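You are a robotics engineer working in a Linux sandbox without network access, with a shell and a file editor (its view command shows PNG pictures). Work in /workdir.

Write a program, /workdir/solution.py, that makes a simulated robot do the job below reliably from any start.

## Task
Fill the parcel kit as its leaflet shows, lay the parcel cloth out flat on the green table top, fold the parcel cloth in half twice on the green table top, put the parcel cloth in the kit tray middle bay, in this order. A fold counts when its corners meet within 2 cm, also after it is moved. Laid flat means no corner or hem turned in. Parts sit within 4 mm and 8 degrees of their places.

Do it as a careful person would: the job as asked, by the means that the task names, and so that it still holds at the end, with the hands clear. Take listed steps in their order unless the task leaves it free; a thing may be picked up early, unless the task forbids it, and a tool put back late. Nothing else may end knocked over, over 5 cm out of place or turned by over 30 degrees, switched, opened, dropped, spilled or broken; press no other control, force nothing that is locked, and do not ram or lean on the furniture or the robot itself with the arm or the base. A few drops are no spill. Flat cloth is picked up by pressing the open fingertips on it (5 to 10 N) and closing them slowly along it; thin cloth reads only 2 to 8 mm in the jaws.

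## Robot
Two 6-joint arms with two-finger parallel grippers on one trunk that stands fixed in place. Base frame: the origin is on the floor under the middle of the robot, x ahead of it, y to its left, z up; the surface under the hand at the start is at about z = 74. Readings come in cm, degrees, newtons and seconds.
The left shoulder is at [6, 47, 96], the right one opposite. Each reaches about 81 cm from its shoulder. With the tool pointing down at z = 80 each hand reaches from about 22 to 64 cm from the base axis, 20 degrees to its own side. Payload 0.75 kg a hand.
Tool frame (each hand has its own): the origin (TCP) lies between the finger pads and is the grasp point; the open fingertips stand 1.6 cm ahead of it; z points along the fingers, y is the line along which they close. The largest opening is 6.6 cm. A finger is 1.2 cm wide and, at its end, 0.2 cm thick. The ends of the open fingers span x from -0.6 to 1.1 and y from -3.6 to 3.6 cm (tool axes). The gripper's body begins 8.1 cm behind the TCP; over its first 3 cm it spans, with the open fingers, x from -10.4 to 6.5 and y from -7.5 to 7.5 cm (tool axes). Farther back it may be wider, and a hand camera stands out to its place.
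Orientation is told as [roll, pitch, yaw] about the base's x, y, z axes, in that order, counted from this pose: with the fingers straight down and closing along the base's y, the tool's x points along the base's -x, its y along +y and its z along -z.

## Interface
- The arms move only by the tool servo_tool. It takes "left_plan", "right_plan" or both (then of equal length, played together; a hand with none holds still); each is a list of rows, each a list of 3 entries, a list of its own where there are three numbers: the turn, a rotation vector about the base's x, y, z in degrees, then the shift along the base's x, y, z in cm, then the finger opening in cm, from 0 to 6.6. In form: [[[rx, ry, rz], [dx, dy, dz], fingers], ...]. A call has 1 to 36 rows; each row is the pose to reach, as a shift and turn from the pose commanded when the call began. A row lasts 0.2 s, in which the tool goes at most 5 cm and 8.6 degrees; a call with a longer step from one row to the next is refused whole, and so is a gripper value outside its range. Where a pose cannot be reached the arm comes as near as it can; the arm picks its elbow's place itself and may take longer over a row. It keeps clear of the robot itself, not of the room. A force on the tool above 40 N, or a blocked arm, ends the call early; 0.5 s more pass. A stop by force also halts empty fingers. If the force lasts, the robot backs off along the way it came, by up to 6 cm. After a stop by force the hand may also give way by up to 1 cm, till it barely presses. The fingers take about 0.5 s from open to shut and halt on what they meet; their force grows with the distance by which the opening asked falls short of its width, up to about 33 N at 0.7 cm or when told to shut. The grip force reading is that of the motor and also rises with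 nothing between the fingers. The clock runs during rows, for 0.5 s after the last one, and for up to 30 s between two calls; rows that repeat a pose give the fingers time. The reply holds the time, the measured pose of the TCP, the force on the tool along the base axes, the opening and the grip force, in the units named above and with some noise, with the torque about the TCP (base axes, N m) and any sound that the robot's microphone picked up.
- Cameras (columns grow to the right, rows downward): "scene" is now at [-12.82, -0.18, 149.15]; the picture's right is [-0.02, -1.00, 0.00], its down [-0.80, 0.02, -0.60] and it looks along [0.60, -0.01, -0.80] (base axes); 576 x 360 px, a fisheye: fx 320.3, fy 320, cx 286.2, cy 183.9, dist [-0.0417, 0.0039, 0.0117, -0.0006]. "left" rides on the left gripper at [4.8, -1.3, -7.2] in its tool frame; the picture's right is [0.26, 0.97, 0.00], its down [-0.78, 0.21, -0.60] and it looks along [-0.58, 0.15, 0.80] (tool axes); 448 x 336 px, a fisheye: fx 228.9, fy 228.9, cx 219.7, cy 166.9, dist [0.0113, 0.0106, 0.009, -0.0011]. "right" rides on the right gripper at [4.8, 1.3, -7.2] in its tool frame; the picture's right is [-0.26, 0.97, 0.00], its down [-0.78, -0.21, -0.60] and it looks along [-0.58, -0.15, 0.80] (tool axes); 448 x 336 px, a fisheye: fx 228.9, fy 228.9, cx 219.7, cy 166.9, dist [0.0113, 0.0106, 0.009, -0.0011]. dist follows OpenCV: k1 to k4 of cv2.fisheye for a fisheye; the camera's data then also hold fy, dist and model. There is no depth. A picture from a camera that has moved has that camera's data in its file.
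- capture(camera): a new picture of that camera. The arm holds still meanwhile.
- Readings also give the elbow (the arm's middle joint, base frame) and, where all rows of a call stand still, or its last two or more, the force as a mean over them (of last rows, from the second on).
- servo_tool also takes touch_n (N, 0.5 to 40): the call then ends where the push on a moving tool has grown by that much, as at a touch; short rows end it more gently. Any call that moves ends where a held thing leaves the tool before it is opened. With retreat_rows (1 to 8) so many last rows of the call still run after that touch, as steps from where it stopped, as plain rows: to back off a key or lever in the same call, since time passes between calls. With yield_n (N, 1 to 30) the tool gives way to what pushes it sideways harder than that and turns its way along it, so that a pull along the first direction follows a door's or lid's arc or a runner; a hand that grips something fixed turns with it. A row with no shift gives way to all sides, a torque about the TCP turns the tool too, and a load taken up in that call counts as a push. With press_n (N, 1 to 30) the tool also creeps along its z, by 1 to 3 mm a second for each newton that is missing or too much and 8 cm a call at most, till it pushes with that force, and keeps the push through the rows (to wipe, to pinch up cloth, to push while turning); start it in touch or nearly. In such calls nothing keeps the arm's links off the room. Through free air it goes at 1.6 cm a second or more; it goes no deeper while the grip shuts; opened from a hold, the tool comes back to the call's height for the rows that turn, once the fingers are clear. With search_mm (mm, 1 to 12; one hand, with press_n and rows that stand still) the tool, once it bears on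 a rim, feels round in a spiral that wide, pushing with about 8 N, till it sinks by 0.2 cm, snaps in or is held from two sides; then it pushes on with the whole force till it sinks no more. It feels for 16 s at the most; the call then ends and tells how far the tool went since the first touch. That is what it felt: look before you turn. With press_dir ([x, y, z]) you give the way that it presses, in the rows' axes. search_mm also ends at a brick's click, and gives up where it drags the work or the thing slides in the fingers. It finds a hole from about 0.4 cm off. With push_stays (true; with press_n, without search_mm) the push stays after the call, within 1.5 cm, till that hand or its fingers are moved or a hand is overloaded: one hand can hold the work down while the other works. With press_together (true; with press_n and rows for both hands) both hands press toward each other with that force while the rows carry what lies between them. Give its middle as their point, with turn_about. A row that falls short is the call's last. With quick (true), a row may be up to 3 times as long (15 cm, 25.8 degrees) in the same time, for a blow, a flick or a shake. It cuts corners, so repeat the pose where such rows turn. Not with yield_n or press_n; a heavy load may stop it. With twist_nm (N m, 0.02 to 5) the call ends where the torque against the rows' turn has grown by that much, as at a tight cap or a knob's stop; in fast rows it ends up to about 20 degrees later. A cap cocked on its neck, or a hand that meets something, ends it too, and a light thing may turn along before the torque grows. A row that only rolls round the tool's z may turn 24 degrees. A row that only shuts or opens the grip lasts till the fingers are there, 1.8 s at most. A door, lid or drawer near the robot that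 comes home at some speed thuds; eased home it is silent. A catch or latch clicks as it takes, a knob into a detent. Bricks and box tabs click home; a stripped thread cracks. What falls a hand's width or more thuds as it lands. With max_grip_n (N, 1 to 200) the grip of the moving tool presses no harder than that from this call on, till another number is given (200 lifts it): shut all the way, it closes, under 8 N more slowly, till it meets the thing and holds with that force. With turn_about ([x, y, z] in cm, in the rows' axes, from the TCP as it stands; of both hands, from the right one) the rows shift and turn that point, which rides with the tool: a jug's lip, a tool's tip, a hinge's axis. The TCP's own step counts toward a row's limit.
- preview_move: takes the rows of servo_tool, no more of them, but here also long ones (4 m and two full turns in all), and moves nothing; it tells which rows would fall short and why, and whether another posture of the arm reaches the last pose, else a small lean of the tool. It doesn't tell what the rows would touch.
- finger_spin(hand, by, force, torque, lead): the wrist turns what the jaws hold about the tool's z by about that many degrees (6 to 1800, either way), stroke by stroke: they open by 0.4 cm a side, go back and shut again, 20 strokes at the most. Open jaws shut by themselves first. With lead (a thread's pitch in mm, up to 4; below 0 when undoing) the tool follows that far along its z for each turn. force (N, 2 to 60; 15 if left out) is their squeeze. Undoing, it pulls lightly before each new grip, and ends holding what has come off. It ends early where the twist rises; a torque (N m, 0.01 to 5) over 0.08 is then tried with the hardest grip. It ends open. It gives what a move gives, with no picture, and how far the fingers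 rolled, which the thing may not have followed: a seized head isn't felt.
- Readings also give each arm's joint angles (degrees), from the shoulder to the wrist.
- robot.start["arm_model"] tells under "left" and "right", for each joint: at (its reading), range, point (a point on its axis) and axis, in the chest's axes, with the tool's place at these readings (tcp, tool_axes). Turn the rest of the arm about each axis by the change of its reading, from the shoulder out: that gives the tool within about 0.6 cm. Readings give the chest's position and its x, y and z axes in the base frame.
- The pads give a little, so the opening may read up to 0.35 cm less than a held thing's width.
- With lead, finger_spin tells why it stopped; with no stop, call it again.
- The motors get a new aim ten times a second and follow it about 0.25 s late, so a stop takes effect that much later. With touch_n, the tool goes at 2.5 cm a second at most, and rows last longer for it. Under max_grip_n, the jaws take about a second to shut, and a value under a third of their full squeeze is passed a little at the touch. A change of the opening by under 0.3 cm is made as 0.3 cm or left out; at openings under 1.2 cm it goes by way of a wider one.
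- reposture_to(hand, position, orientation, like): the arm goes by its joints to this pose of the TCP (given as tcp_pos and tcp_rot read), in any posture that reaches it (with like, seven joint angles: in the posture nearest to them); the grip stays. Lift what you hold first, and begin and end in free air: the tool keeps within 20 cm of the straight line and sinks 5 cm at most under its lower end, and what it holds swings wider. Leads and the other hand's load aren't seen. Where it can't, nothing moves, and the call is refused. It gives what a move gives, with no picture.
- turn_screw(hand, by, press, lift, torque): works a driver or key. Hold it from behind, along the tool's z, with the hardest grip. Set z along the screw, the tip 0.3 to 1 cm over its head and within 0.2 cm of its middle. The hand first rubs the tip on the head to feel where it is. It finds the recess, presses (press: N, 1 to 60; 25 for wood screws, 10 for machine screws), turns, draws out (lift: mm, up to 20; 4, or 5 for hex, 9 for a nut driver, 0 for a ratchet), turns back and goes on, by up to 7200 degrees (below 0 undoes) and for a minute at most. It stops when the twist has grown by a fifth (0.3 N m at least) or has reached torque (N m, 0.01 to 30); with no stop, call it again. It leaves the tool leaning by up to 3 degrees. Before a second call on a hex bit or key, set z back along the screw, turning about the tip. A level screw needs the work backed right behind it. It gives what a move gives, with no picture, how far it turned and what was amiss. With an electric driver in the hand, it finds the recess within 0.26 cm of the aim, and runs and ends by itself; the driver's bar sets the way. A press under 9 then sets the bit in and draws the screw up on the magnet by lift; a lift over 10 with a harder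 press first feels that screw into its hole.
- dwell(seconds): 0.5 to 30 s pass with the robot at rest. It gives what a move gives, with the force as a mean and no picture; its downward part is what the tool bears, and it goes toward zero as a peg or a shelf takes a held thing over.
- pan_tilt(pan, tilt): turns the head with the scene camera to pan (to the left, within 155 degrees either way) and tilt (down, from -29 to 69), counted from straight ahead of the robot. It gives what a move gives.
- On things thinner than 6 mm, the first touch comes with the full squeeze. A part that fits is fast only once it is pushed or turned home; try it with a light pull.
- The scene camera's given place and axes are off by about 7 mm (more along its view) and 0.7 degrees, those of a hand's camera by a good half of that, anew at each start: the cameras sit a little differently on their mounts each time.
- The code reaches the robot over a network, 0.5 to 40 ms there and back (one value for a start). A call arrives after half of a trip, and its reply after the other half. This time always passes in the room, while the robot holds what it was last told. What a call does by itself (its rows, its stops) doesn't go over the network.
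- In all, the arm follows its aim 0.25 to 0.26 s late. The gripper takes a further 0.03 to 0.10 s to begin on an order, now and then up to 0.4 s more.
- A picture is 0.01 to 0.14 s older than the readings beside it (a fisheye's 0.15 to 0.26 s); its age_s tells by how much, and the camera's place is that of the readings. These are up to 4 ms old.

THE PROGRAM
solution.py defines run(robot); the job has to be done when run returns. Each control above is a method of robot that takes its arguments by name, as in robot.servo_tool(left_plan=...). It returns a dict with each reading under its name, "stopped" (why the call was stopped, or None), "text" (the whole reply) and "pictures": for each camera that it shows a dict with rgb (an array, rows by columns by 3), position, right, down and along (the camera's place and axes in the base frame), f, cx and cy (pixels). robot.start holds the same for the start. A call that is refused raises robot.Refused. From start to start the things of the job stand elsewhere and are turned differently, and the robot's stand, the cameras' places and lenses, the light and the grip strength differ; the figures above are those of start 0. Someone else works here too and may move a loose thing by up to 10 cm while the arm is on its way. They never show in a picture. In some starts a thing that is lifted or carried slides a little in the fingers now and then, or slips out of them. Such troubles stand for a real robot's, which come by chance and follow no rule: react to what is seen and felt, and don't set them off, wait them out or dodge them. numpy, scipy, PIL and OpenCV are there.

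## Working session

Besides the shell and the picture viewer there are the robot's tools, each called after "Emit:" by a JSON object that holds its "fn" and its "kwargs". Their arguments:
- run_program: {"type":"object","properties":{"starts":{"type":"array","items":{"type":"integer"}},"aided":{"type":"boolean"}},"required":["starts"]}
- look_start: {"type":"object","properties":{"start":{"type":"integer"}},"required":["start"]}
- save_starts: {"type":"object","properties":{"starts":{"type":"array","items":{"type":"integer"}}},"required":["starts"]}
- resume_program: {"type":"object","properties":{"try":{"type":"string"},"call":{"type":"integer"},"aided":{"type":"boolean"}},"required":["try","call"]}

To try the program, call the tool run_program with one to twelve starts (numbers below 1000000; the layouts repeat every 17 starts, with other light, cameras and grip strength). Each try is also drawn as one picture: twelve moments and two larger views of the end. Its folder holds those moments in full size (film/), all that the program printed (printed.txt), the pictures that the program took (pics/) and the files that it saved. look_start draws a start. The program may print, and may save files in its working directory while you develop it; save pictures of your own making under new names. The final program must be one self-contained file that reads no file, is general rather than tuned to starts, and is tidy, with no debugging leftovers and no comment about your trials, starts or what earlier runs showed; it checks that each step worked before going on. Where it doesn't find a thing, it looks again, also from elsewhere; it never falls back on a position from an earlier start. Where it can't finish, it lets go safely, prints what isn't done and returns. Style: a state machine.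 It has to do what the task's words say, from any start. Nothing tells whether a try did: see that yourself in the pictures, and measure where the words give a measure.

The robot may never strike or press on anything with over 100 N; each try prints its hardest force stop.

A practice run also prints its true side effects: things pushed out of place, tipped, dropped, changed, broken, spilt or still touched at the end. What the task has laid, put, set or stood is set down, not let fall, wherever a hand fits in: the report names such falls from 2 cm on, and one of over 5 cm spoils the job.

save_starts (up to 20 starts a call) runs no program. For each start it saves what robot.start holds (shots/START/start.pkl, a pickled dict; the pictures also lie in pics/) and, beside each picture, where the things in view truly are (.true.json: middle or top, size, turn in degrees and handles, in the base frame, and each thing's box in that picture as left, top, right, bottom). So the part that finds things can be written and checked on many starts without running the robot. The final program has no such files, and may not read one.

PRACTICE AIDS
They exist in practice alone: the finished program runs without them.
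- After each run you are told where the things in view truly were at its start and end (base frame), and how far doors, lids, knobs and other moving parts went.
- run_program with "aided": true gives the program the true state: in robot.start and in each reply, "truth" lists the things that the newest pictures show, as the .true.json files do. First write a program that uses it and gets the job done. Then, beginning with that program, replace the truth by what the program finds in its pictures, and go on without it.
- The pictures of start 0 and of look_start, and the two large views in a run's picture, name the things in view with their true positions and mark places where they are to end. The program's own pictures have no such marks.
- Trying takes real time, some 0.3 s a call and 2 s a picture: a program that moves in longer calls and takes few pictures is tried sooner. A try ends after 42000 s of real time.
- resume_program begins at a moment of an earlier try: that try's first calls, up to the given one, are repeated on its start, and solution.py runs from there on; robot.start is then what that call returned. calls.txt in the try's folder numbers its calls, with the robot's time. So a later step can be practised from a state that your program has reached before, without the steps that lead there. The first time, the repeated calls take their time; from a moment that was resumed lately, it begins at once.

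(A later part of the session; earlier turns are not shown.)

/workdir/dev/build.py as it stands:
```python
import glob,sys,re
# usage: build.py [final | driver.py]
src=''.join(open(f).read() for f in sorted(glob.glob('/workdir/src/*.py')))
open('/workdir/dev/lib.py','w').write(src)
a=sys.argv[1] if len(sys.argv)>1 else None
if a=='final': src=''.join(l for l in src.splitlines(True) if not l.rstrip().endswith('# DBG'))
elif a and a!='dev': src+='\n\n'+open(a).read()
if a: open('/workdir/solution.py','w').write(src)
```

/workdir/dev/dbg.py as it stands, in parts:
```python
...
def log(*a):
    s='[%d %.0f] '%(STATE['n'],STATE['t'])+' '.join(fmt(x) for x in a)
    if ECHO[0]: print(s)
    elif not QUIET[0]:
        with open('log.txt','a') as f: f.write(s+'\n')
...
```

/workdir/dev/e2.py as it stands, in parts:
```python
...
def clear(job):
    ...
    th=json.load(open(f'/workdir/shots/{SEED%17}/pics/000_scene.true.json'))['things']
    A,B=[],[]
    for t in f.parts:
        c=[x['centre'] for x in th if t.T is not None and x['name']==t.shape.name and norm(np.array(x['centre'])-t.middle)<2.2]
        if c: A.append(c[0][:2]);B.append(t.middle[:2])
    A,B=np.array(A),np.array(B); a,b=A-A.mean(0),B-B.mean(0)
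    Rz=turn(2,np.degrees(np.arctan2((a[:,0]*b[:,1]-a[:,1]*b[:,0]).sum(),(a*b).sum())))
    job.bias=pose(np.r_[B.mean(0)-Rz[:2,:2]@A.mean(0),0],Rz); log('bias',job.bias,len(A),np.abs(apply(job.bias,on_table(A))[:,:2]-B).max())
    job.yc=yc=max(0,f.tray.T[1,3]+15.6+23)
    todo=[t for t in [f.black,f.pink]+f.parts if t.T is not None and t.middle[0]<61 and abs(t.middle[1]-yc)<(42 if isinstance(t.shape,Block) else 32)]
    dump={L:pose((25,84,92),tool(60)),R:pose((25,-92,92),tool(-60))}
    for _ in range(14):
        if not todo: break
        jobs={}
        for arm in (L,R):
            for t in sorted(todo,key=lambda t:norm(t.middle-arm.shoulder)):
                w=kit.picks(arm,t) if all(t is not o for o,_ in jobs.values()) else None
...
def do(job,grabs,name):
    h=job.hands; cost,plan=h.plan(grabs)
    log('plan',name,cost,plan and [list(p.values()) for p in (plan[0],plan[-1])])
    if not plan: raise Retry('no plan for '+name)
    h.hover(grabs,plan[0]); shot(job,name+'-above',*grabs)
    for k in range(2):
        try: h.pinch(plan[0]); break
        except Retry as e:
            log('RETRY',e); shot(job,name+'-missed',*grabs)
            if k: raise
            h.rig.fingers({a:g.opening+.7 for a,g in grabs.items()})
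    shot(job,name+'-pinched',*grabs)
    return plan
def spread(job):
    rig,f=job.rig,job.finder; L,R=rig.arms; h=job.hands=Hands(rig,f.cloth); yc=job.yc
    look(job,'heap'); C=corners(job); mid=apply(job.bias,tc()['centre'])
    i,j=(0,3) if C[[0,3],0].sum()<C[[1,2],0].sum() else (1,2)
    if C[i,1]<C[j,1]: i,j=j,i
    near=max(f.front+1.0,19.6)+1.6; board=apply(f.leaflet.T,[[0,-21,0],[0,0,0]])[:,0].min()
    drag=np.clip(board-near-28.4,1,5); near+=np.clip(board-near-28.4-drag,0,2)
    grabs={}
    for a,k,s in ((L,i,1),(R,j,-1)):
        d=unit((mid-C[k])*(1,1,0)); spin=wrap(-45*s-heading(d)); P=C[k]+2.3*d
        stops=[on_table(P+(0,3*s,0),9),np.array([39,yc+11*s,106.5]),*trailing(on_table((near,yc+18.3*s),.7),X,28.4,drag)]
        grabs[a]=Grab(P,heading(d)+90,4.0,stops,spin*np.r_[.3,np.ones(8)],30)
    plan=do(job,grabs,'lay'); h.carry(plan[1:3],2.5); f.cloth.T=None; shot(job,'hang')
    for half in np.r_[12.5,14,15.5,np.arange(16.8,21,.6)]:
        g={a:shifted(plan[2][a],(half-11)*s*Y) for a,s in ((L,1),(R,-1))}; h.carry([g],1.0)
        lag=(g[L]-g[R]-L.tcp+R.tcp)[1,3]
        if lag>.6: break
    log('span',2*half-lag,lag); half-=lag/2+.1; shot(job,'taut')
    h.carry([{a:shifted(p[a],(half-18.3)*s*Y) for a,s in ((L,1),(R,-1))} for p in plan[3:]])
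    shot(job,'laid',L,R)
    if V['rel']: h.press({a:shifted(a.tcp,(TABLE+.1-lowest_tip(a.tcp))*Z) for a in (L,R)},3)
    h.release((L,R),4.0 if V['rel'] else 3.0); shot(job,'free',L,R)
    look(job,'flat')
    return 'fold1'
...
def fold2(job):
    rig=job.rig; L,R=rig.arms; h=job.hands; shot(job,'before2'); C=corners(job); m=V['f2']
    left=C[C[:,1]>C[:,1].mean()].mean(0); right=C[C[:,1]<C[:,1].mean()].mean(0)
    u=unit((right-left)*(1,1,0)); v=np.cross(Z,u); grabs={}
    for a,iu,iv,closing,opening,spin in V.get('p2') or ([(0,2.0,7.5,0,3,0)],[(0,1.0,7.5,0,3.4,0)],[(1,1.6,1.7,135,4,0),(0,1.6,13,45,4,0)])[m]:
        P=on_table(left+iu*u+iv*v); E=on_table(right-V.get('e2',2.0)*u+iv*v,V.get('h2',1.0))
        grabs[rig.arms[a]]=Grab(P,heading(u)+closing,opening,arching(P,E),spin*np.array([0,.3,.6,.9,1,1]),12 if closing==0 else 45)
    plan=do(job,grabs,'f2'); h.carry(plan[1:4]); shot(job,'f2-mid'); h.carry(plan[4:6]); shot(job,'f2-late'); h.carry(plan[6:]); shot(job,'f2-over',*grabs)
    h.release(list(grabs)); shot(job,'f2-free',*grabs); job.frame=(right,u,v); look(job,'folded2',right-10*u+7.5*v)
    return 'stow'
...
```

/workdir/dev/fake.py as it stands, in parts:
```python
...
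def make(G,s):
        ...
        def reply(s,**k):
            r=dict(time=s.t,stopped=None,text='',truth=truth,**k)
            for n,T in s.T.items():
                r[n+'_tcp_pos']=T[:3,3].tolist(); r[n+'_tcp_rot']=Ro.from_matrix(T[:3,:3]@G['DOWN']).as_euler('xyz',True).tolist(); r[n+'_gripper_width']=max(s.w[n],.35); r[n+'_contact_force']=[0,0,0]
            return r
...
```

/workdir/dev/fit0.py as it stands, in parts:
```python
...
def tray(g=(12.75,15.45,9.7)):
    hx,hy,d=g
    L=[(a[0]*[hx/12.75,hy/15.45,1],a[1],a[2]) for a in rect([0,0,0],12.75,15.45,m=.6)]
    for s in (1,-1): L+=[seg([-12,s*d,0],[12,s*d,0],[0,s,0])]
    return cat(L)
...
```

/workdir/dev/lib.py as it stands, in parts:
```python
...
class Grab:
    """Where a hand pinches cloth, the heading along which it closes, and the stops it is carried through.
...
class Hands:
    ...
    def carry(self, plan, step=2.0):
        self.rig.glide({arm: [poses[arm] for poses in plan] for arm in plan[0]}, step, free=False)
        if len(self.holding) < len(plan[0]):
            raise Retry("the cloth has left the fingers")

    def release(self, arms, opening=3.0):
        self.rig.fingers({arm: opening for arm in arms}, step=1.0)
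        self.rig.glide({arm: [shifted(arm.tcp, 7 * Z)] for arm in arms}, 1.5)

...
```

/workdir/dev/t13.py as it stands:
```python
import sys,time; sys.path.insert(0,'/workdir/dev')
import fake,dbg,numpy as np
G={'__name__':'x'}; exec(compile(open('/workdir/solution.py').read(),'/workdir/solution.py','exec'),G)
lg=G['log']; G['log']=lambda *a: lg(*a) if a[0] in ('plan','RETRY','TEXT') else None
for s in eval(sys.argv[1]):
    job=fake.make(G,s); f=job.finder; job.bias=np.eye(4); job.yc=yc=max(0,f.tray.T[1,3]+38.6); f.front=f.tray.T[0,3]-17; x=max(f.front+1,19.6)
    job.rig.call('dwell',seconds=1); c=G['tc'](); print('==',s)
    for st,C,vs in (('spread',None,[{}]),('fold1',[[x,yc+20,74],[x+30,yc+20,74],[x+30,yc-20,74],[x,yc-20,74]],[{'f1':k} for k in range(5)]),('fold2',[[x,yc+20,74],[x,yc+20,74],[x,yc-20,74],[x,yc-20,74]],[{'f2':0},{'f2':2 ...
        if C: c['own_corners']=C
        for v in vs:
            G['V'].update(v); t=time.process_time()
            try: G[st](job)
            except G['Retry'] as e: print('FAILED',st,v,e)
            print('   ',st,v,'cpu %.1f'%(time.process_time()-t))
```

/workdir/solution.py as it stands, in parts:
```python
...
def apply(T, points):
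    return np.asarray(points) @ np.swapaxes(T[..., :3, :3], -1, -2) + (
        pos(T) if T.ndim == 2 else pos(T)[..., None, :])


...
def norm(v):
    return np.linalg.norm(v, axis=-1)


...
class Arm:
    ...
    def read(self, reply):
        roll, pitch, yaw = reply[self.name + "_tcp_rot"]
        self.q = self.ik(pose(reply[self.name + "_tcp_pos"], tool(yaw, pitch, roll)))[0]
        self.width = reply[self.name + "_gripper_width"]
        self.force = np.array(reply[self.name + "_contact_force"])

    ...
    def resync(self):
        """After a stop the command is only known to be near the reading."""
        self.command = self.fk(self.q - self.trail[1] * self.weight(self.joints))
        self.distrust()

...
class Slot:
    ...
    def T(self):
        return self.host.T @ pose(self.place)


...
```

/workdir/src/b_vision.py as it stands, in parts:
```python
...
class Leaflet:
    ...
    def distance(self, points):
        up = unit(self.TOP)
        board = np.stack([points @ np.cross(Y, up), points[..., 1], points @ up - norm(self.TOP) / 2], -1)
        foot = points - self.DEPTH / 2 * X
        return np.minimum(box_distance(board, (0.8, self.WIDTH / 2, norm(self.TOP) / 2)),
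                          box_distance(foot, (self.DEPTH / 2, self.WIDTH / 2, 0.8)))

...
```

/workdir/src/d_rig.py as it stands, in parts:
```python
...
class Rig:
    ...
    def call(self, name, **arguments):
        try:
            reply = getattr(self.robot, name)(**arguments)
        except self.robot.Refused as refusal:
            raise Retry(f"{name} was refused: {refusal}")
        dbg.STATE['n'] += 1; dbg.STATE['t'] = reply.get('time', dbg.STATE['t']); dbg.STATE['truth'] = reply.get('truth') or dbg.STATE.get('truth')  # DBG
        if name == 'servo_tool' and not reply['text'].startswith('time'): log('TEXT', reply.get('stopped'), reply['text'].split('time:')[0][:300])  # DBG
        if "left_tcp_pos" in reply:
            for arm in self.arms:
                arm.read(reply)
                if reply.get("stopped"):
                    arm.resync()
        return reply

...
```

```bash
cd /workdir && python3 - <<'E'
p='/workdir/src/b_vision.py'; s=open(p).read()
s=s.replace('''        board = np.stack([points @ np.cross(Y, up), points[..., 1], points @ up - norm(self.TOP) / 2], -1)
        foot = points - self.DEPTH / 2 * X
''','''        board = np.stack([points @ np.cross(Y, up) - 0.7, points[..., 1], points @ up - norm(self.TOP) / 2], -1)
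        foot = points - (self.DEPTH / 2 + 0.2) * X
''')
open(p,'w').write(s)
p='/workdir/src/d_rig.py'; s=open(p).read()
s=s.replace("if name == 'servo_tool' and not reply['text'].startswith('time'): log(","if name == 'servo_tool' and reply['text'].split('time:')[0].strip(): log(")
open(p,'w').write(s)
p='/workdir/dev/e2.py'; s=open(p).read()
s=s.replace("job.yc=yc=max(0,f.tray.T[1,3]+15.6+23)","job.yc=yc=8")
s=s.replace("near=max(f.front+1.0,19.6)+1.6; board=apply(f.leaflet.T,[[0,-21,0],[0,0,0]])[:,0].min()","near=max(f.front+.6,18.8)+1.6; board=apply(f.leaflet.T,[[0,-21,0],[0,0,0]])[:,0].min()")
s=s.replace("drag=np.clip(board-near-28.4,1,5); near+=np.clip(board-near-28.4-drag,0,2)","room=board-near-28.4; near+=np.clip((room-2.5)/2,0,2.5); drag=np.clip(board-near-28.4,1.5,5); log('room',room,near,drag)")
s=s.replace("[(1,1.6,1.7,135,4,0),(0,1.6,13,45,4,0)])[m]","[(0,3.0,7.5,0,5,0)])[m]")
s=s.replace('''    h=job.hands; cost,plan=h.plan(grabs)
''','''    h=job.hands
    for k in range(6):
        cost,plan=h.plan(grabs)
        if plan or name!='f1': break
        g=grabs[job.rig.left]; g.point=g.point-.5*X; g.stops=g.stops+.5*X*np.linspace(-1,1,6)[:,None]; log('inward')
''')
open(p,'w').write(s)
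p='/workdir/dev/t13.py'; s=open(p).read()
s=s.replace("yc=max(0,f.tray.T[1,3]+38.6)","yc=8").replace("19.6","18.8").replace("('plan','RETRY','TEXT')","('RETRY','inward')")
open(p,'w').write(s)
E
python3 dev/build.py dev/e2.py; python3 dev/t13.py "[0,5,8,4]" 2>&1 | cut -c1-200 | tr '\n' ';'; python3 - <<'E'
# does the start of the driver (restore + clear) run on the fake?
import sys,os; sys.path.insert(0,'/workdir/dev')
import fake,dbg,numpy as np
os.makedirs('/tmp/x_start2',exist_ok=True); os.chdir('/tmp/x_start2')
G={'__name__':'x'}; exec(compile(open('/workdir/solution.py').read(),'/workdir/solution.py','exec'),G)
job=fake.make(G,2); r=job.rig.robot
for n in r.T: r.T[n]=G['pose'](r.start[n+'_tcp_pos'],G['DOWN'])
G['Job'].STATES['spread']=lambda job:'done'
G['Arm'].learn=lambda s,m:s.resync()
G['run'](r)
E
```

```text
== 0;    spread {} cpu 3.4;    fold1 {'f1': 0} cpu 3.8;    fold1 {'f1': 1} cpu 3.5;    fold1 {'f1': 2} cpu 4.8;    fold1 {'f1': 3} cpu 3.4;    fold1 {'f1': 4} cpu 3.8;    fold2 {'f2': 0} cpu 1.4;    fold2 {'f2': 2} cpu 1.4;    stow {} cpu 1.8;== 5;    spread {} cpu 3.5;    fold1 {'f1': 0} cpu 3.7;    fold1 {'f1': 1} cpu 3.2;    fold1 {'f1': 2} cpu 2.4;[339 120] inward;    fold1 {'f1': 3} cpu 3.4;    fold1 {'f1': 4} cpu 3.6;    fold2 {'f2': 0} cpu 1.4;    fold2 {'f2': 2} cpu 1.4;    stow {} cpu 1.7;== 8;    spread {} cpu 3.2;    fold1 {'f1': 0} cpu 4.0;    fold1 {'f1': 1} cpu 3.3;    fold1 {'f1': 2} cpu 3.1;    fold1 {'f1': 3} cpu 2.6;    fold1 {'f1': 4} cpu 4.8;    fold2 {'f2': 0} cpu 1.4;    fold2 {'f2': 2} cpu 1.4;    stow {} cpu 1.9;== 4;FAILED spread {} no plan for lay;    spread {} cpu 1.2;    fold1 {'f1': 0} cpu 4.5;    fold1 {'f1': 1} cpu 3.5;    fold1 {'f1': 2} cpu 4.4;    fold1 {'f1': 3} cpu 4.0;    fold1 {'f1': 4} cpu 3.7;    fold2 {'f2': 0} cpu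 1.4;    fold2 {'f2': 2} cpu 1.4;    stow {} cpu 1.9;[0 0] V {'rel': 0, 'f1': 2, 'f2': 2, 'st': 1}
[3 7] STATE clear CHECKPOINT 3 23.92 -58.09 7.20
[3 7] bias P(0.70 -0.04 0.00|x 0.5|z 0.000 0.000 1.000) 9 0.41
[6 15] clear ((black foam block 0.35) (gum bottle 0.35))
[12 34] clear ((pink foam block 0.35) (candle 0.35))
[18 52] clear ((candle 0.35) (parcel seal 0.35))
[25 73] clear ((wax stick 0.35))
[31 93] clear ((thread reel 0.35))
[38 113] clear ((thread reel 0.35))
[44 131] clear ((wax stick 0.35))
[51 152] clear ((gum bottle 0.35))
[56 166] SHOT heap ((37.60 3.30 74.10) (52.20 7.40 74.10) (61.50 -5.80 74.10) (44.40 -14.10 74.30)) open 0.31 top 79.40 d01 15.2 d32 19.0 d03 18.7 d12 16.0 w 6.60 6.60 tips
[56 166] leaflet P(53.00 32.75 74.00|x -1.0|z 0.000 0.000 1.000) true P(52.23 33.52 74.00|x -0.5|z 0.000 0.000 1.000)
[56 166] STATE spread CHECKPOINT 56 23.85 -56.92 166.40
```

```bash
cd /workdir && python3 - <<'E'
p='/workdir/dev/e2.py'; s=open(p).read()
s=s.replace('''    plan=do(job,grabs,'lay');''','''    if not h.plan(grabs)[1] and not getattr(job,'fetched',0):
        job.fetched=1; g=grabs[L]; E=np.array([37,7,75.])
        plan=do(job,{R:Grab(g.point,g.closing,4.0,[g.point+5*Z,E+5*Z,E],0,30)},'fetch'); h.carry(plan[1:]); h.release([R]); return 'spread'
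    plan=do(job,grabs,'lay');''')
open(p,'w').write(s)
E
python3 dev/build.py dev/e2.py; python3 dev/t13.py "[4]" 2>&1 | cut -c1-200 | tr '\n' ';'
```

```text
== 4;    spread {} cpu 1.8;    fold1 {'f1': 0} cpu 4.1;    fold1 {'f1': 1} cpu 3.5;    fold1 {'f1': 2} cpu 4.2;    fold1 {'f1': 3} cpu 3.8;    fold1 {'f1': 4} cpu 3.6;    fold2 {'f2': 0} cpu 1.4;    fold2 {'f2': 2} cpu 1.4;    stow {} cpu 1.9;
```

Emit:
{"fn": "run_program", "kwargs": {"starts": [0,1,2,3,5,6,8,13,15,4,10,16], "aided": true}}

```text
start 0: the program ran to its end; ended at 352 s after 160 calls; force stops 0; side effects: pk black on the floor; pk pink on the floor; pk wax0 on the floor; picture: runs/010_start0/film.png
truly, at the start (base frame, cm): black foam block middle [31.9, 47.0, 76.0], turned 25.0 degrees; pink foam block middle [37.4, 27.6, 76.0], turned -78.0 degrees; thread reel middle [31.7, 17.3, 77.1], turned -95.0 degrees; gum bottle middle [49.0, -13.1, 77.9], turned -147.0 degrees; gum bottle middle [25.4, 0.3, 77.9], turned 121.0 degrees; thread reel middle [44.3, 42.9, 77.1], turned 8.0 degrees; candle middle [20.9, 21.1, 78.2], turned -86.0 degrees; wax stick middle [23.5, 11.9, 74.8], turned -105.0 degrees; parcel seal middle [37.6, 17.2, 78.2], turned 145.0 degrees; wax stick middle [32.1, -0.3, 74.8], turned -114.0 degrees; candle middle [42.1, -8.7, 78.2], turned -118.0 degrees; parcel cloth middle [46.1, 7.1, 75.7], its own corners [[35.1, 14.5, 74.1], [46.9, 14.5, 74.1], [61.2, 4.0, 74.1], [42.1, -6.3, 74.1]], 32% lying open; green table top top [47.0, 0.0, 74.0], turned -90.0 degrees; kit tray middle bay top [34.0, -33.0, 74.4], turned -90.0 degrees; parcel kit leaflet middle [62.2, 37.2, 87.3], turned -89.0 degrees; kit tray middle [34.0, -33.0, 75.5],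 turned -90.0 degrees
truly, at the end (base frame, cm): thread reel middle [49.6, 29.7, 75.7], turned -46.0 degrees; gum bottle middle [33.9, -92.3, 75.6], turned -154.0 degrees; gum bottle middle [24.0, -90.8, 77.9], turned -29.0 degrees; thread reel middle [44.3, 42.9, 77.1], turned 8.0 degrees; candle middle [29.3, 75.3, 75.0], turned 146.0 degrees; parcel seal middle [19.4, 83.9, 75.2], turned -94.0 degrees; wax stick middle [24.3, -102.2, 74.8], turned 61.0 degrees; candle middle [24.6, -98.9, 75.0], turned -141.0 degrees; parcel cloth middle [34.0, -34.5, 75.5], its own corners [[46.1, -36.7, 75.5], [46.4, -41.3, 74.5], [41.2, -40.1, 75.4], [41.4, -35.5, 74.5]], 26% lying open; green table top top [47.0, 0.0, 74.0], turned -90.0 degrees; kit tray middle bay top [34.0, -33.0, 74.4], turned -90.0 degrees; kit tray middle [34.0, -33.0, 75.5], turned -90.0 degrees

start 1: the program ran to its end; ended at 194 s after 79 calls; force stops 0; side effects: pk wax0 on the floor; pk seal on the floor; pk candle1 on the floor; picture: runs/010_start1/film.png
truly, at the start (base frame, cm): black foam block middle [43.3, 33.8, 76.0], turned 112.0 degrees; pink foam block middle [38.5, 21.0, 76.0], turned -90.0 degrees; thread reel middle [47.9, 7.9, 77.1], turned 174.0 degrees; gum bottle middle [61.9, 2.2, 77.9], turned 175.0 degrees; gum bottle middle [26.3, -19.1, 77.9], turned 176.0 degrees; thread reel middle [35.5, 4.4, 77.1], turned -180.0 degrees; candle middle [48.0, 14.8, 78.2], turned -116.0 degrees; wax stick middle [29.7, -11.0, 74.8], turned -60.0 degrees; parcel seal middle [43.2, -13.5, 78.2], turned -95.0 degrees; wax stick middle [31.2, 2.0, 74.8], turned -93.0 degrees; candle middle [49.1, -23.9, 78.2], turned -61.0 degrees; parcel cloth middle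 [49.8, -8.8, 75.8], its own corners [[39.7, -5.3, 74.1], [52.9, -4.4, 74.1], [65.2, -11.8, 74.1], [43.9, -18.6, 74.1]], 29% lying open; green table top top [52.0, -10.0, 74.0], turned -90.0 degrees; kit tray middle bay top [39.0, -43.0, 74.4], turned -90.0 degrees; kit tray middle [39.0, -43.0, 75.5], turned -90.0 degrees
truly, at the end (base frame, cm): black foam block middle [24.7, 83.8, 80.7], turned 148.0 degrees; pink foam block middle [31.0, 80.0, 81.3], turned -90.0 degrees; thread reel middle [25.9, 83.6, 87.4], turned -82.0 degrees; gum bottle middle [61.9, 2.2, 77.9], turned 175.0 degrees; gum bottle middle [23.8, -92.8, 77.9], turned 59.0 degrees; thread reel middle [39.4, 80.2, 80.2], turned 153.0 degrees; candle middle [29.1, 92.1, 82.6], turned -66.0 degrees; wax stick middle [25.2, 82.7, 83.5], turned -148.0 degrees; parcel cloth middle [36.5, 13.9, 74.7], its own corners [[32.3, 16.4, 74.1], [51.3, 23.3, 74.2], [50.8, -3.0, 74.1], [22.1, -4.0, 74.2]], 63% lying open; green table top top [52.0, -10.0, 74.0], turned -90.0 degrees; kit tray middle bay top [39.0, -43.0, 74.4], turned -90.0 degrees; parcel kit leaflet middle [70.2, 30.9, 87.3], turned -92.0 degrees; kit tray middle [39.0, -43.0, 75.5], turned -90.0 degrees
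fold1: no plan for f1

start 2: the program ran to its end; ended at 309 s after 137 calls; force stops 0; side effects: pk black on the floor; pk candle0 on the floor; pk wax0 on the floor; picture: runs/010_start2/film.png
truly, at the start (base frame, cm): black foam block middle [32.3, 42.0, 76.0], turned 111.0 degrees; pink foam block middle [33.7, 26.3, 76.0], turned -101.0 degrees; thread reel middle [33.6, 12.0, 77.1], turned -100.0 degrees; gum bottle middle [25.6, -10.5, 77.9], turned -49.0 degrees; gum bottle middle [32.4, 3.3, 77.9], turned -4.0 degrees; thread reel middle [40.3, 15.9, 77.1], turned -24.0 degrees; candle middle [33.8, 18.0, 78.2], turned -54.0 degrees; wax stick middle [21.4, 7.4, 74.8], turned -69.0 degrees; parcel seal middle [32.8, -9.0, 78.2], turned -156.0 degrees; wax stick middle [27.4, 7.0, 74.8], turned -98.0 degrees; candle middle [40.1, -18.1, 78.2], turned -63.0 degrees; parcel cloth middle [47.6, -1.3, 75.6], its own corners [[36.9, 3.0, 74.1], [51.6, 6.9, 74.1], [60.7, -6.3, 74.1], [43.6, -14.5, 74.3]], 31% lying open; green table top top [47.0, -5.0, 74.0], turned -90.0 degrees; kit tray middle bay top [34.0, -38.0, 74.4], turned -90.0 degrees; kit tray middle [34.0, -38.0, 75.5], turned -90.0 degrees; parcel kit leaflet middle [61.5, 32.9, 87.3], turned -91.0 degrees
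truly, at the end (base frame, cm): pink foam block middle [19.7, 90.8, 81.3], turned 0.0 degrees; thread reel middle [23.0, 84.9, 80.1], turned -5.0 degrees; gum bottle middle [23.4, -91.9, 77.9], turned -168.0 degrees; gum bottle middle [24.4, 72.1, 75.6], turned 154.0 degrees; thread reel middle [20.7, 72.6, 75.7], turned 155.0 degrees; parcel seal middle [15.9, -82.3, 75.2], turned 34.0 degrees; candle middle [33.1, -87.0, 75.0], turned 116.0 degrees; parcel cloth middle [29.9, 9.7, 74.9], its own corners [[29.6, 20.3, 74.1], [35.8, 18.1, 77.1], [22.0, -0.9, 75.6], [23.1, -6.5, 75.5]], 38% lying open; green table top top [47.0, -5.0, 74.0], turned -90.0 degrees; kit tray middle bay top [34.0, -38.0, 74.4], turned -90.0 degrees; parcel kit leaflet middle [61.5, 32.9, 87.3], turned -91.0 degrees; kit tray middle [34.0, -38.0, 75.5], turned -90.0 degrees
fold2: a pinch caught no cloth

start 3: the program ran to its end; ended at 386 s after 175 calls; force stops 0; side effects: pk gum0 on the floor; pk candle0 on the floor; picture: runs/010_start3/film.png
truly, at the start (base frame, cm): black foam block middle [38.5, 30.0, 76.0], turned -82.0 degrees; pink foam block middle [33.2, 17.3, 76.0], turned -87.0 degrees; thread reel middle [36.3, 5.9, 77.1], turned 78.0 degrees; gum bottle middle [35.8, -22.2, 77.9], turned -14.0 degrees; gum bottle middle [25.3, -24.5, 77.9], turned 9.0 degrees; thread reel middle [50.0, 10.5, 77.1], turned -76.0 degrees; candle middle [24.9, 7.0, 78.2], turned -88.0 degrees; wax stick middle [20.5, -5.8, 74.8], turned -104.0 degrees; parcel seal middle [35.0, -13.2, 78.2], turned -97.0 degrees; wax stick middle [29.3, -1.7, 74.8], turned -125.0 degrees; candle middle [34.7, -28.9, 78.2], turned -58.0 degrees; parcel cloth middle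 [48.1, -9.7, 75.9], its own corners [[36.3, -4.2, 74.1], [50.5, -5.1, 74.1], [65.4, -6.2, 74.1], [46.7, -25.4, 74.1]], 35% lying open; green table top top [47.0, -15.0, 74.0], turned -90.0 degrees; kit tray middle bay top [34.0, -48.0, 74.4], turned -90.0 degrees; kit tray middle [34.0, -48.0, 75.5], turned -90.0 degrees; parcel kit leaflet middle [63.7, 20.5, 87.3], turned -90.0 degrees
truly, at the end (base frame, cm): black foam block middle [24.3, 84.7, 80.7], turned -29.0 degrees; pink foam block middle [15.6, 89.2, 81.4], turned -167.0 degrees; thread reel middle [25.4, 83.7, 85.8], turned -161.0 degrees; gum bottle middle [25.3, -24.5, 77.9], turned 9.0 degrees; thread reel middle [20.4, 80.0, 84.2], turned -51.0 degrees; wax stick middle [23.0, 93.0, 79.5], turned -17.0 degrees; parcel seal middle [42.2, -118.8, 75.2], turned 106.0 degrees; wax stick middle [22.8, 86.0, 83.5], turned -61.0 degrees; candle middle [34.7, -28.9, 78.2], turned -58.0 degrees; parcel cloth middle [33.0, -48.2, 75.3], its own corners [[45.2, -53.3, 75.9], [43.7, -56.6, 74.5], [39.9, -55.2, 75.5], [39.0, -52.6, 74.5]], 26% lying open; green table top top [47.0, -15.0, 74.0], turned -90.0 degrees; kit tray middle bay top [34.0, -48.0, 74.4], turned -90.0 degrees; kit tray middle [34.0, -48.0, 75.5], turned -90.0 degrees; folded orange t-shirt middle [30.1, 84.2, 77.5], turned -89.0 degrees; folded orange t-shirt middle [29.7, 83.8, 75.4], turned -91.0 degrees; foam corner middle [8.6, 82.0, 75.8], turned -90.0 degrees

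start 5: the program ran to its end; ended at 304 s after 139 calls; force stops 0; side effects: pk wax1 on the floor; pk candle1 on the floor; pk cloth is still touched; picture: runs/010_start5/film.png
truly, at the start (base frame, cm): black foam block middle [33.0, 23.9, 76.0], turned -80.0 degrees; pink foam block middle [32.8, 12.7, 76.0], turned -84.0 degrees; thread reel middle [30.7, 2.5, 77.1], turned 83.0 degrees; gum bottle middle [22.6, -16.5, 77.9], turned -58.0 degrees; gum bottle middle [24.3, -25.6, 77.9], turned 27.0 degrees; thread reel middle [37.9, 34.9, 77.1], turned 47.0 degrees; candle middle [27.1, -5.0, 78.2], turned -80.0 degrees; wax stick middle [20.2, -2.3, 74.8], turned -81.0 degrees; parcel seal middle [38.4, -29.4, 78.2], turned 10.0 degrees; wax stick middle [32.7, -18.0, 74.8], turned -103.0 degrees; candle middle [28.3, -17.1, 78.2], turned -99.0 degrees; parcel cloth middle [46.9, -6.4, 76.0], its own corners [[37.2, -3.4, 74.1], [48.6, 1.3, 75.8], [61.5, -9.3, 74.1], [43.2, -18.3, 74.1]], 27% lying open; green table top top [47.0, -15.0, 74.0], turned -90.0 degrees; kit tray middle bay top [34.0, -48.0, 74.4], turned -90.0 degrees; kit tray middle [34.0, -48.0, 75.5], turned -90.0 degrees; parcel kit leaflet middle [59.1, 18.5, 87.3], turned -94.0 degrees
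truly, at the end (base frame, cm): black foam block middle [32.0, 81.3, 80.7], turned 154.0 degrees; pink foam block middle [26.5, 84.0, 80.6], turned -31.0 degrees; gum bottle middle [24.5, -91.7, 77.9], turned -118.0 degrees; gum bottle middle [24.3, -25.6, 77.9], turned 27.0 degrees; thread reel middle [20.1, 85.0, 80.2], turned 79.0 degrees; candle middle [31.3, 84.2, 83.9], turned 110.0 degrees; wax stick middle [17.6, -3.0, 74.8], turned 5.0 degrees; parcel seal middle [38.4, -29.4, 78.2], turned 10.0 degrees; parcel cloth middle [23.8, 10.4, 75.5], its own corners [[24.2, 16.9, 74.1], [28.3, 13.0, 77.7], [22.1, -1.3, 75.7], [16.7, -2.5, 77.1]], 26% lying open; green table top top [47.0, -15.0, 74.0], turned -90.0 degrees; kit tray middle bay top [34.0, -48.0, 74.4], turned -90.0 degrees; parcel kit leaflet middle [59.1, 18.5, 87.3], turned -94.0 degrees; kit tray middle [34.0, -48.0, 75.5], turned -90.0 degrees
fold2: a pinch caught no cloth

start 6: the program ran to its end; ended at 215 s after 83 calls; force stops 0; side effects: sb corner0 tipped; sb corner0 on the floor; pk pink on the floor; pk gum1 on the floor; pk wax0 on the floor; sb corner0 was pushed out of place; picture: runs/010_start6/film.png
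truly, at the start (base frame, cm): black foam block middle [35.0, 28.9, 76.0], turned -90.0 degrees; pink foam block middle [36.2, 20.6, 76.0], turned -90.0 degrees; thread reel middle [30.2, 9.5, 77.1], turned 5.0 degrees; gum bottle middle [37.3, -2.6, 77.9], turned -96.0 degrees; gum bottle middle [34.2, -12.4, 77.9], turned -114.0 degrees; thread reel middle [43.5, 13.3, 77.1], turned 149.0 degrees; candle middle [40.0, 5.7, 78.2], turned -70.0 degrees; wax stick middle [26.4, -4.1, 74.8], turned -55.0 degrees; parcel seal middle [25.0, -13.8, 78.2], turned -7.0 degrees; wax stick middle [32.9, -0.4, 74.8], turned -92.0 degrees; candle middle [41.2, -16.3, 78.2], turned -77.0 degrees; parcel cloth middle [49.4, -9.0, 75.7], its own corners [[41.0, -3.5, 74.1], [54.0, -3.9, 74.2], [65.0, -10.4, 74.1], [43.3, -20.0, 74.1]], 30% lying open; green table top top [52.0, -10.0, 74.0], turned -90.0 degrees; kit tray middle bay top [39.0, -43.0, 74.4], turned -90.0 degrees; kit tray middle [39.0, -43.0, 75.5], turned -90.0 degrees
truly, at the end (base frame, cm): black foam block middle [26.1, 84.7, 80.7], turned -32.0 degrees; gum bottle middle [12.3, 81.3, 75.6], turned -57.0 degrees; parcel seal middle [17.1, -96.6, 75.2], turned -45.0 degrees; wax stick middle [27.6, 84.1, 83.5], turned 166.0 degrees; candle middle [14.3, -92.3, 75.0], turned 91.0 degrees; parcel cloth middle [38.1, 12.8, 75.0], its own corners [[36.4, 21.9, 74.1], [55.2, 20.3, 74.1], [51.4, -3.3, 74.2], [22.5, -3.6, 74.2]], 65% lying open; green table top top [52.0, -10.0, 74.0], turned -90.0 degrees; kit tray middle bay top [39.0, -43.0, 74.4], turned -90.0 degrees; parcel kit leaflet middle [71.0, 25.0, 87.3], turned -91.0 degrees; kit tray middle [39.0, -43.0, 75.5], turned -90.0 degrees
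fold1: no plan for f1

start 8: the program ran to its end; ended at 369 s after 186 calls; force stops 0; side effects: sb corner0 tipped; sb corner0 on the floor; pk wax1 on the floor; sb corner0 was pushed out of place; picture: runs/010_start8/film.png
truly, at the start (base frame, cm): black foam block middle [35.0, 38.0, 76.0], turned 32.0 degrees; pink foam block middle [38.5, 21.0, 76.0], turned -90.0 degrees; thread reel middle [27.2, 13.0, 77.1], turned 141.0 degrees; gum bottle middle [38.2, -13.3, 77.9], turned 168.0 degrees; gum bottle middle [37.3, -5.2, 77.9], turned 167.0 degrees; thread reel middle [35.9, 1.5, 77.1], turned 98.0 degrees; candle middle [45.5, 5.7, 78.2], turned -79.0 degrees; wax stick middle [30.3, -12.7, 74.8], turned -109.0 degrees; parcel seal middle [55.1, -20.4, 78.2], turned -175.0 degrees; wax stick middle [29.9, 2.7, 74.8], turned -86.0 degrees; candle middle [40.1, -20.9, 78.2], turned -104.0 degrees; parcel cloth middle [52.0, -4.2, 75.8], its own corners [[41.2, 0.7, 74.1], [51.9, 5.8, 74.3], [65.0, -7.2, 74.1], [47.4, -17.0, 74.1]], 34% lying open; green table top top [52.0, -10.0, 74.0], turned -90.0 degrees; kit tray middle bay top [39.0, -43.0, 74.4], turned -90.0 degrees; kit tray middle [39.0, -43.0, 75.5], turned -90.0 degrees; parcel kit leaflet middle [64.7, 27.3, 87.3], turned -96.0 degrees
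truly, at the end (base frame, cm): black foam block middle [21.2, 85.8, 81.4], turned -180.0 degrees; pink foam block middle [11.1, 83.4, 78.9], turned -131.0 degrees; thread reel middle [14.2, 88.1, 75.7], turned -131.0 degrees; gum bottle middle [35.0, -89.7, 75.6], turned -67.0 degrees; gum bottle middle [28.1, 82.9, 80.1], turned -113.0 degrees; thread reel middle [26.0, 78.7, 78.4], turned 78.0 degrees; candle middle [29.1, 89.7, 79.6], turned -48.0 degrees; wax stick middle [27.9, -94.8, 74.8], turned 18.0 degrees; parcel seal middle [20.0, -98.2, 75.2], turned 152.0 degrees; candle middle [16.4, -95.3, 75.0], turned -63.0 degrees; parcel cloth middle [40.9, -44.3, 76.3], its own corners [[45.5, -44.7, 74.7], [52.1, -44.8, 78.6], [50.2, -37.3, 74.5], [46.1, -46.3, 74.7]], 23% lying open; green table top top [52.0, -10.0, 74.0], turned -90.0 degrees; kit tray middle bay top [39.0, -43.0, 74.4], turned -90.0 degrees; kit tray middle [39.0, -43.0, 75.5], turned -90.0 degrees; folded orange t-shirt middle [35.1, 89.2, 77.5], turned -90.0 degrees; folded orange t-shirt middle [34.7, 88.8, 75.4], turned -91.0 degrees

start 13: the program ran to its end; ended at 325 s after 157 calls; force stops 0; side effects: none; picture: runs/010_start13/film.png
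truly, at the start (base frame, cm): black foam block middle [35.4, 33.7, 76.0], turned -70.0 degrees; pink foam block middle [34.2, 15.3, 76.0], turned -90.0 degrees; thread reel middle [23.3, 3.3, 77.1], turned -104.0 degrees; gum bottle middle [21.7, -17.8, 77.9], turned -96.0 degrees; gum bottle middle [31.2, -15.9, 77.9], turned -68.0 degrees; thread reel middle [40.5, 2.3, 77.1], turned 10.0 degrees; candle middle [27.2, 9.4, 78.2], turned -64.0 degrees; wax stick middle [24.2, -9.3, 74.8], turned -98.0 degrees; parcel seal middle [47.2, -26.3, 78.2], turned -16.0 degrees; wax stick middle [28.6, -3.6, 74.8], turned -95.0 degrees; candle middle [30.4, -28.2, 78.2], turned -122.0 degrees; parcel cloth middle [49.3, -12.6, 75.8], its own corners [[40.0, -7.3, 74.1], [52.5, -7.7, 74.1], [62.2, -18.0, 74.1], [47.2, -25.0, 74.1]], 32% lying open; green table top top [47.0, -15.0, 74.0], turned -90.0 degrees; kit tray middle bay top [34.0, -48.0, 74.4], turned -90.0 degrees; kit tray middle [34.0, -48.0, 75.5], turned -90.0 degrees; parcel kit leaflet middle [62.7, 26.8, 87.3], turned -91.0 degrees
truly, at the end (base frame, cm): black foam block middle [26.2, 84.7, 80.7], turned -27.0 degrees; pink foam block middle [20.5, 86.8, 81.4], turned -37.0 degrees; thread reel middle [17.1, 94.8, 79.9], turned 19.0 degrees; gum bottle middle [27.3, -97.7, 75.6], turned -149.0 degrees; gum bottle middle [23.8, -92.1, 77.9], turned 172.0 degrees; thread reel middle [30.7, 75.1, 80.2], turned 146.0 degrees; candle middle [22.2, 8.9, 75.0], turned -90.0 degrees; wax stick middle [25.7, 84.4, 83.5], turned 88.0 degrees; parcel seal middle [31.4, -24.0, 75.2], turned -11.0 degrees; wax stick middle [32.2, 85.0, 79.4], turned 138.0 degrees; candle middle [28.9, -28.5, 78.2], turned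 -127.0 degrees; parcel cloth middle [29.2, 4.6, 75.3], its own corners [[40.5, 13.5, 74.2], [33.3, -6.8, 74.6], [18.4, -1.0, 75.1], [16.5, -4.9, 74.9]], 33% lying open; green table top top [47.0, -15.0, 74.0], turned -90.0 degrees; kit tray middle bay top [34.0, -48.1, 74.4], turned -90.0 degrees; parcel kit leaflet middle [62.7, 26.8, 87.3], turned -91.0 degrees; folded orange t-shirt middle [30.1, 84.2, 77.5], turned -90.0 degrees
stow: a pinch caught no cloth

start 15: the program ran to its end; ended at 352 s after 172 calls; force stops 0; side effects: pk candle0 on the floor; picture: runs/010_start15/film.png
truly, at the start (base frame, cm): black foam block middle [33.5, 23.7, 76.0], turned -89.0 degrees; pink foam block middle [33.8, 16.5, 76.0], turned -91.0 degrees; thread reel middle [43.5, 37.5, 77.1], turned -130.0 degrees; gum bottle middle [21.9, 7.8, 77.9], turned -46.0 degrees; gum bottle middle [38.7, -25.7, 77.9], turned 80.0 degrees; thread reel middle [44.3, 1.6, 77.1], turned -8.0 degrees; candle middle [23.2, 2.6, 78.2], turned -62.0 degrees; wax stick middle [20.0, -5.3, 74.8], turned -95.0 degrees; parcel seal middle [45.1, -27.8, 78.2], turned 179.0 degrees; wax stick middle [29.5, -16.0, 74.8], turned -128.0 degrees; candle middle [39.1, -19.0, 78.2], turned -69.0 degrees; parcel cloth middle [43.3, -11.6, 75.9], its own corners [[33.7, -7.9, 74.1], [47.0, -3.4, 74.3], [58.7, -14.0, 74.1], [45.5, -15.8, 75.9]], 26% lying open; green table top top [47.0, -15.0, 74.0], turned -90.0 degrees; kit tray middle bay top [34.0, -48.0, 74.4], turned -90.0 degrees; kit tray middle [34.0, -48.0, 75.5], turned -90.0 degrees
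truly, at the end (base frame, cm): black foam block middle [24.1, 85.7, 80.7], turned -26.0 degrees; pink foam block middle [39.0, 75.5, 81.3], turned -90.0 degrees; thread reel middle [17.4, 87.9, 80.4], turned -119.0 degrees; gum bottle middle [32.6, 78.0, 80.1], turned 32.0 degrees; gum bottle middle [38.7, -26.0, 77.9], turned 80.0 degrees; thread reel middle [26.3, 76.6, 80.2], turned -160.0 degrees; wax stick middle [25.3, 84.7, 83.5], turned 91.0 degrees; parcel seal middle [48.1, -29.4, 75.2], turned 35.0 degrees; wax stick middle [24.3, -95.5, 74.8], turned 110.0 degrees; candle middle [42.7, -23.9, 75.0], turned -162.0 degrees; parcel cloth middle [40.1, -42.5, 76.4], its own corners [[29.5, -43.6, 74.5], [41.3, -56.4, 75.8], [50.9, -25.6, 74.1], [50.8, -36.0, 74.5]], 30% lying open; green table top top [47.0, -15.0, 74.0], turned -90.0 degrees; kit tray middle bay top [34.0, -48.0, 74.4], turned -90.0 degrees; kit tray middle [34.0, -48.0, 75.5], turned -90.0 degrees; folded orange t-shirt middle [30.1, 84.2, 77.5], turned -89.0 degrees; folded orange t-shirt middle [29.7, 83.8, 75.4], turned -91.0 degrees

start 4: the program ran to its end; ended at 300 s after 116 calls; force stops 0; side effects: pk gum1 on the floor; pk wax1 on the floor; pk cloth is still touched; picture: runs/010_start4/film.png
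truly, at the start (base frame, cm): black foam block middle [34.6, 28.5, 76.0], turned -29.0 degrees; pink foam block middle [44.1, 10.7, 76.0], turned 91.0 degrees; thread reel middle [36.7, -10.2, 77.1], turned -113.0 degrees; gum bottle middle [24.9, -26.0, 77.9], turned -90.0 degrees; gum bottle middle [37.6, -17.0, 77.9], turned 96.0 degrees; thread reel middle [46.1, -0.2, 77.1], turned 143.0 degrees; candle middle [31.5, 3.2, 78.2], turned -71.0 degrees; wax stick middle [28.0, -5.2, 74.8], turned -84.0 degrees; parcel seal middle [44.0, -33.3, 78.2], turned 18.0 degrees; wax stick middle [30.2, -17.0, 74.8], turned -86.0 degrees; candle middle [36.1, -27.7, 78.2], turned -84.0 degrees; parcel cloth middle [53.4, -18.7, 75.8], its own corners [[43.5, -16.7, 74.1], [53.2, -10.1, 74.1], [69.5, -18.0, 74.1], [50.0, -32.6, 74.2]], 32% lying open; green table top top [52.0, -20.0, 74.0], turned -90.0 degrees; kit tray middle bay top [39.0, -53.0, 74.4], turned -90.0 degrees; kit tray middle [39.0, -53.0, 75.5], turned -90.0 degrees; parcel kit leaflet middle [68.7, 14.4, 87.3], turned -92.0 degrees
truly, at the end (base frame, cm): black foam block middle [26.4, 84.7, 80.8], turned -30.0 degrees; pink foam block middle [13.5, 100.8, 76.6], turned 158.0 degrees; thread reel middle [16.3, 92.7, 75.7], turned -114.0 degrees; gum bottle middle [24.9, -26.0, 77.9], turned -90.0 degrees; thread reel middle [17.3, 97.0, 75.7], turned -95.0 degrees; candle middle [25.1, 82.7, 82.8], turned 107.0 degrees; wax stick middle [25.7, -11.1, 74.8], turned -79.0 degrees; parcel seal middle [44.0, -33.3, 78.2], turned 18.0 degrees; candle middle [36.1, -27.7, 78.2], turned -84.0 degrees; parcel cloth middle [39.3, 18.6, 99.5], its own corners [[30.3, 21.5, 85.8], [43.6, 16.8, 88.3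], [43.0, 15.8, 90.8], [38.4, 13.6, 90.8]], 11% lying open; green table top top [52.0, -20.0, 74.0], turned -90.0 degrees; kit tray middle bay top [39.0, -53.0, 74.4], turned -90.0 degrees; parcel kit leaflet middle [68.7, 14.4, 87.3], turned -92.0 degrees
spread: a move was stopped: stopped in row 15 (right hand): the held thing left the tool; the commanded pose is now the measured one

start 10: the program ran to its end; ended at 418 s after 192 calls; force stops 0; side effects: pk black on the floor; pk gum1 on the floor; pk reel1 on the floor; picture: runs/010_start10/film.png
truly, at the start (base frame, cm): black foam block middle [36.9, 42.2, 76.0], turned -90.0 degrees; pink foam block middle [40.4, 28.0, 76.0], turned -75.0 degrees; thread reel middle [33.0, 11.0, 77.1], turned -89.0 degrees; gum bottle middle [22.5, -8.9, 77.9], turned -84.0 degrees; gum bottle middle [34.9, -7.2, 77.9], turned -25.0 degrees; thread reel middle [39.2, 11.1, 77.1], turned -3.0 degrees; candle middle [28.4, 18.7, 78.2], turned -121.0 degrees; wax stick middle [20.1, 1.2, 74.8], turned -77.0 degrees; parcel seal middle [37.1, -13.6, 78.2], turned -10.0 degrees; wax stick middle [26.3, 2.9, 74.8], turned -93.0 degrees; candle middle [30.5, -17.2, 78.2], turned -72.0 degrees; parcel cloth middle [46.1, -1.8, 75.7], its own corners [[36.4, 4.2, 74.1], [49.3, 4.1, 74.1], [62.0, -5.9, 74.1], [39.8, -15.1, 74.1]], 34% lying open; green table top top [47.0, -5.0, 74.0], turned -90.0 degrees; kit tray middle bay top [34.0, -38.0, 74.4], turned -90.0 degrees; parcel kit leaflet middle [64.6, 28.2, 87.3], turned -89.0 degrees; kit tray middle [34.0, -38.0, 75.5], turned -90.0 degrees
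truly, at the end (base frame, cm): pink foam block middle [16.8, 89.8, 81.4], turned 0.0 degrees; thread reel middle [21.7, 86.4, 81.6], turned -9.0 degrees; gum bottle middle [26.2, -101.6, 75.6], turned 48.0 degrees; candle middle [37.8, 74.4, 75.0], turned 115.0 degrees; wax stick middle [27.3, -93.4, 74.8], turned -142.0 degrees; parcel seal middle [15.6, -87.2, 75.2], turned 111.0 degrees; wax stick middle [19.4, 77.0, 74.8], turned -43.0 degrees; candle middle [12.8, -113.5, 75.0], turned 75.0 degrees; parcel cloth middle [24.0, 7.4, 75.0], its own corners [[17.7, 26.4, 74.1], [25.2, 26.7, 77.0], [21.2, -11.9, 76.6], [22.5, -13.1, 74.1]], 36% lying open; green table top top [47.0, -5.0, 74.0], turned -90.0 degrees; kit tray middle bay top [34.0, -38.0, 74.4], turned -90.0 degrees; parcel kit leaflet middle [64.6, 28.2, 87.3], turned -89.0 degrees; kit tray middle [34.0, -38.0, 75.5], turned -90.0 degrees
fold2: a pinch caught no cloth

start 16: the program ran to its end; ended at 306 s after 126 calls; force stops 0; side effects: pk wax0 on the floor; picture: runs/010_start16/film.png
truly, at the start (base frame, cm): black foam block middle [38.9, 38.5, 76.0], turned 119.0 degrees; pink foam block middle [39.6, 18.9, 76.0], turned -91.0 degrees; thread reel middle [28.8, -19.0, 77.1], turned -137.0 degrees; gum bottle middle [35.3, -15.6, 77.9], turned -76.0 degrees; gum bottle middle [42.1, -21.8, 77.9], turned 29.0 degrees; thread reel middle [51.1, 12.4, 77.1], turned -103.0 degrees; candle middle [39.2, 7.7, 78.2], turned -85.0 degrees; wax stick middle [25.3, 2.3, 74.8], turned -101.0 degrees; parcel seal middle [44.9, 10.1, 78.2], turned 86.0 degrees; wax stick middle [33.5, 4.5, 74.8], turned -89.0 degrees; candle middle [34.9, -9.0, 78.2], turned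 -121.0 degrees; parcel cloth middle [50.7, -5.8, 75.7], its own corners [[41.7, -1.6, 74.1], [53.7, 2.6, 74.8], [65.0, -8.8, 74.1], [46.8, -19.1, 74.1]], 30% lying open; green table top top [52.0, -10.0, 74.0], turned -90.0 degrees; kit tray middle bay top [39.0, -43.0, 74.4], turned -90.0 degrees; kit tray middle [39.0, -43.0, 75.5], turned -90.0 degrees; parcel kit leaflet middle [68.6, 26.5, 87.3], turned -87.0 degrees
truly, at the end (base frame, cm): black foam block middle [24.4, 84.4, 80.7], turned 150.0 degrees; pink foam block middle [14.8, 84.7, 79.5], turned 180.0 degrees; thread reel middle [18.5, -94.9, 75.7], turned 114.0 degrees; gum bottle middle [12.0, -98.5, 75.6], turned 115.0 degrees; gum bottle middle [32.8, -89.2, 75.6], turned -69.0 degrees; thread reel middle [23.8, 84.6, 87.4], turned 2.0 degrees; candle middle [37.2, 89.3, 79.6], turned 171.0 degrees; wax stick middle [-59.7, 101.4, 0.8], turned -68.0 degrees; parcel seal middle [29.2, 82.8, 81.6], turned -57.0 degrees; wax stick middle [23.0, 81.9, 83.6], turned -155.0 degrees; candle middle [24.6, -92.2, 78.2], turned 119.0 degrees; parcel cloth middle [35.4, 11.4, 75.0], its own corners [[25.5, 18.5, 75.2], [49.3, 20.4, 74.1], [51.7, -0.7, 74.1], [22.9, -4.4, 74.1]], 53% lying open; green table top top [52.0, -10.0, 74.0], turned -90.0 degrees; kit tray middle bay top [39.0, -43.0, 74.4], turned -90.0 degrees; parcel kit leaflet middle [68.6, 26.5, 87.3], turned -87.0 degrees; kit tray middle [39.0, -43.0, 75.5], turned -90.0 degrees
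fold1: no plan for f1
```

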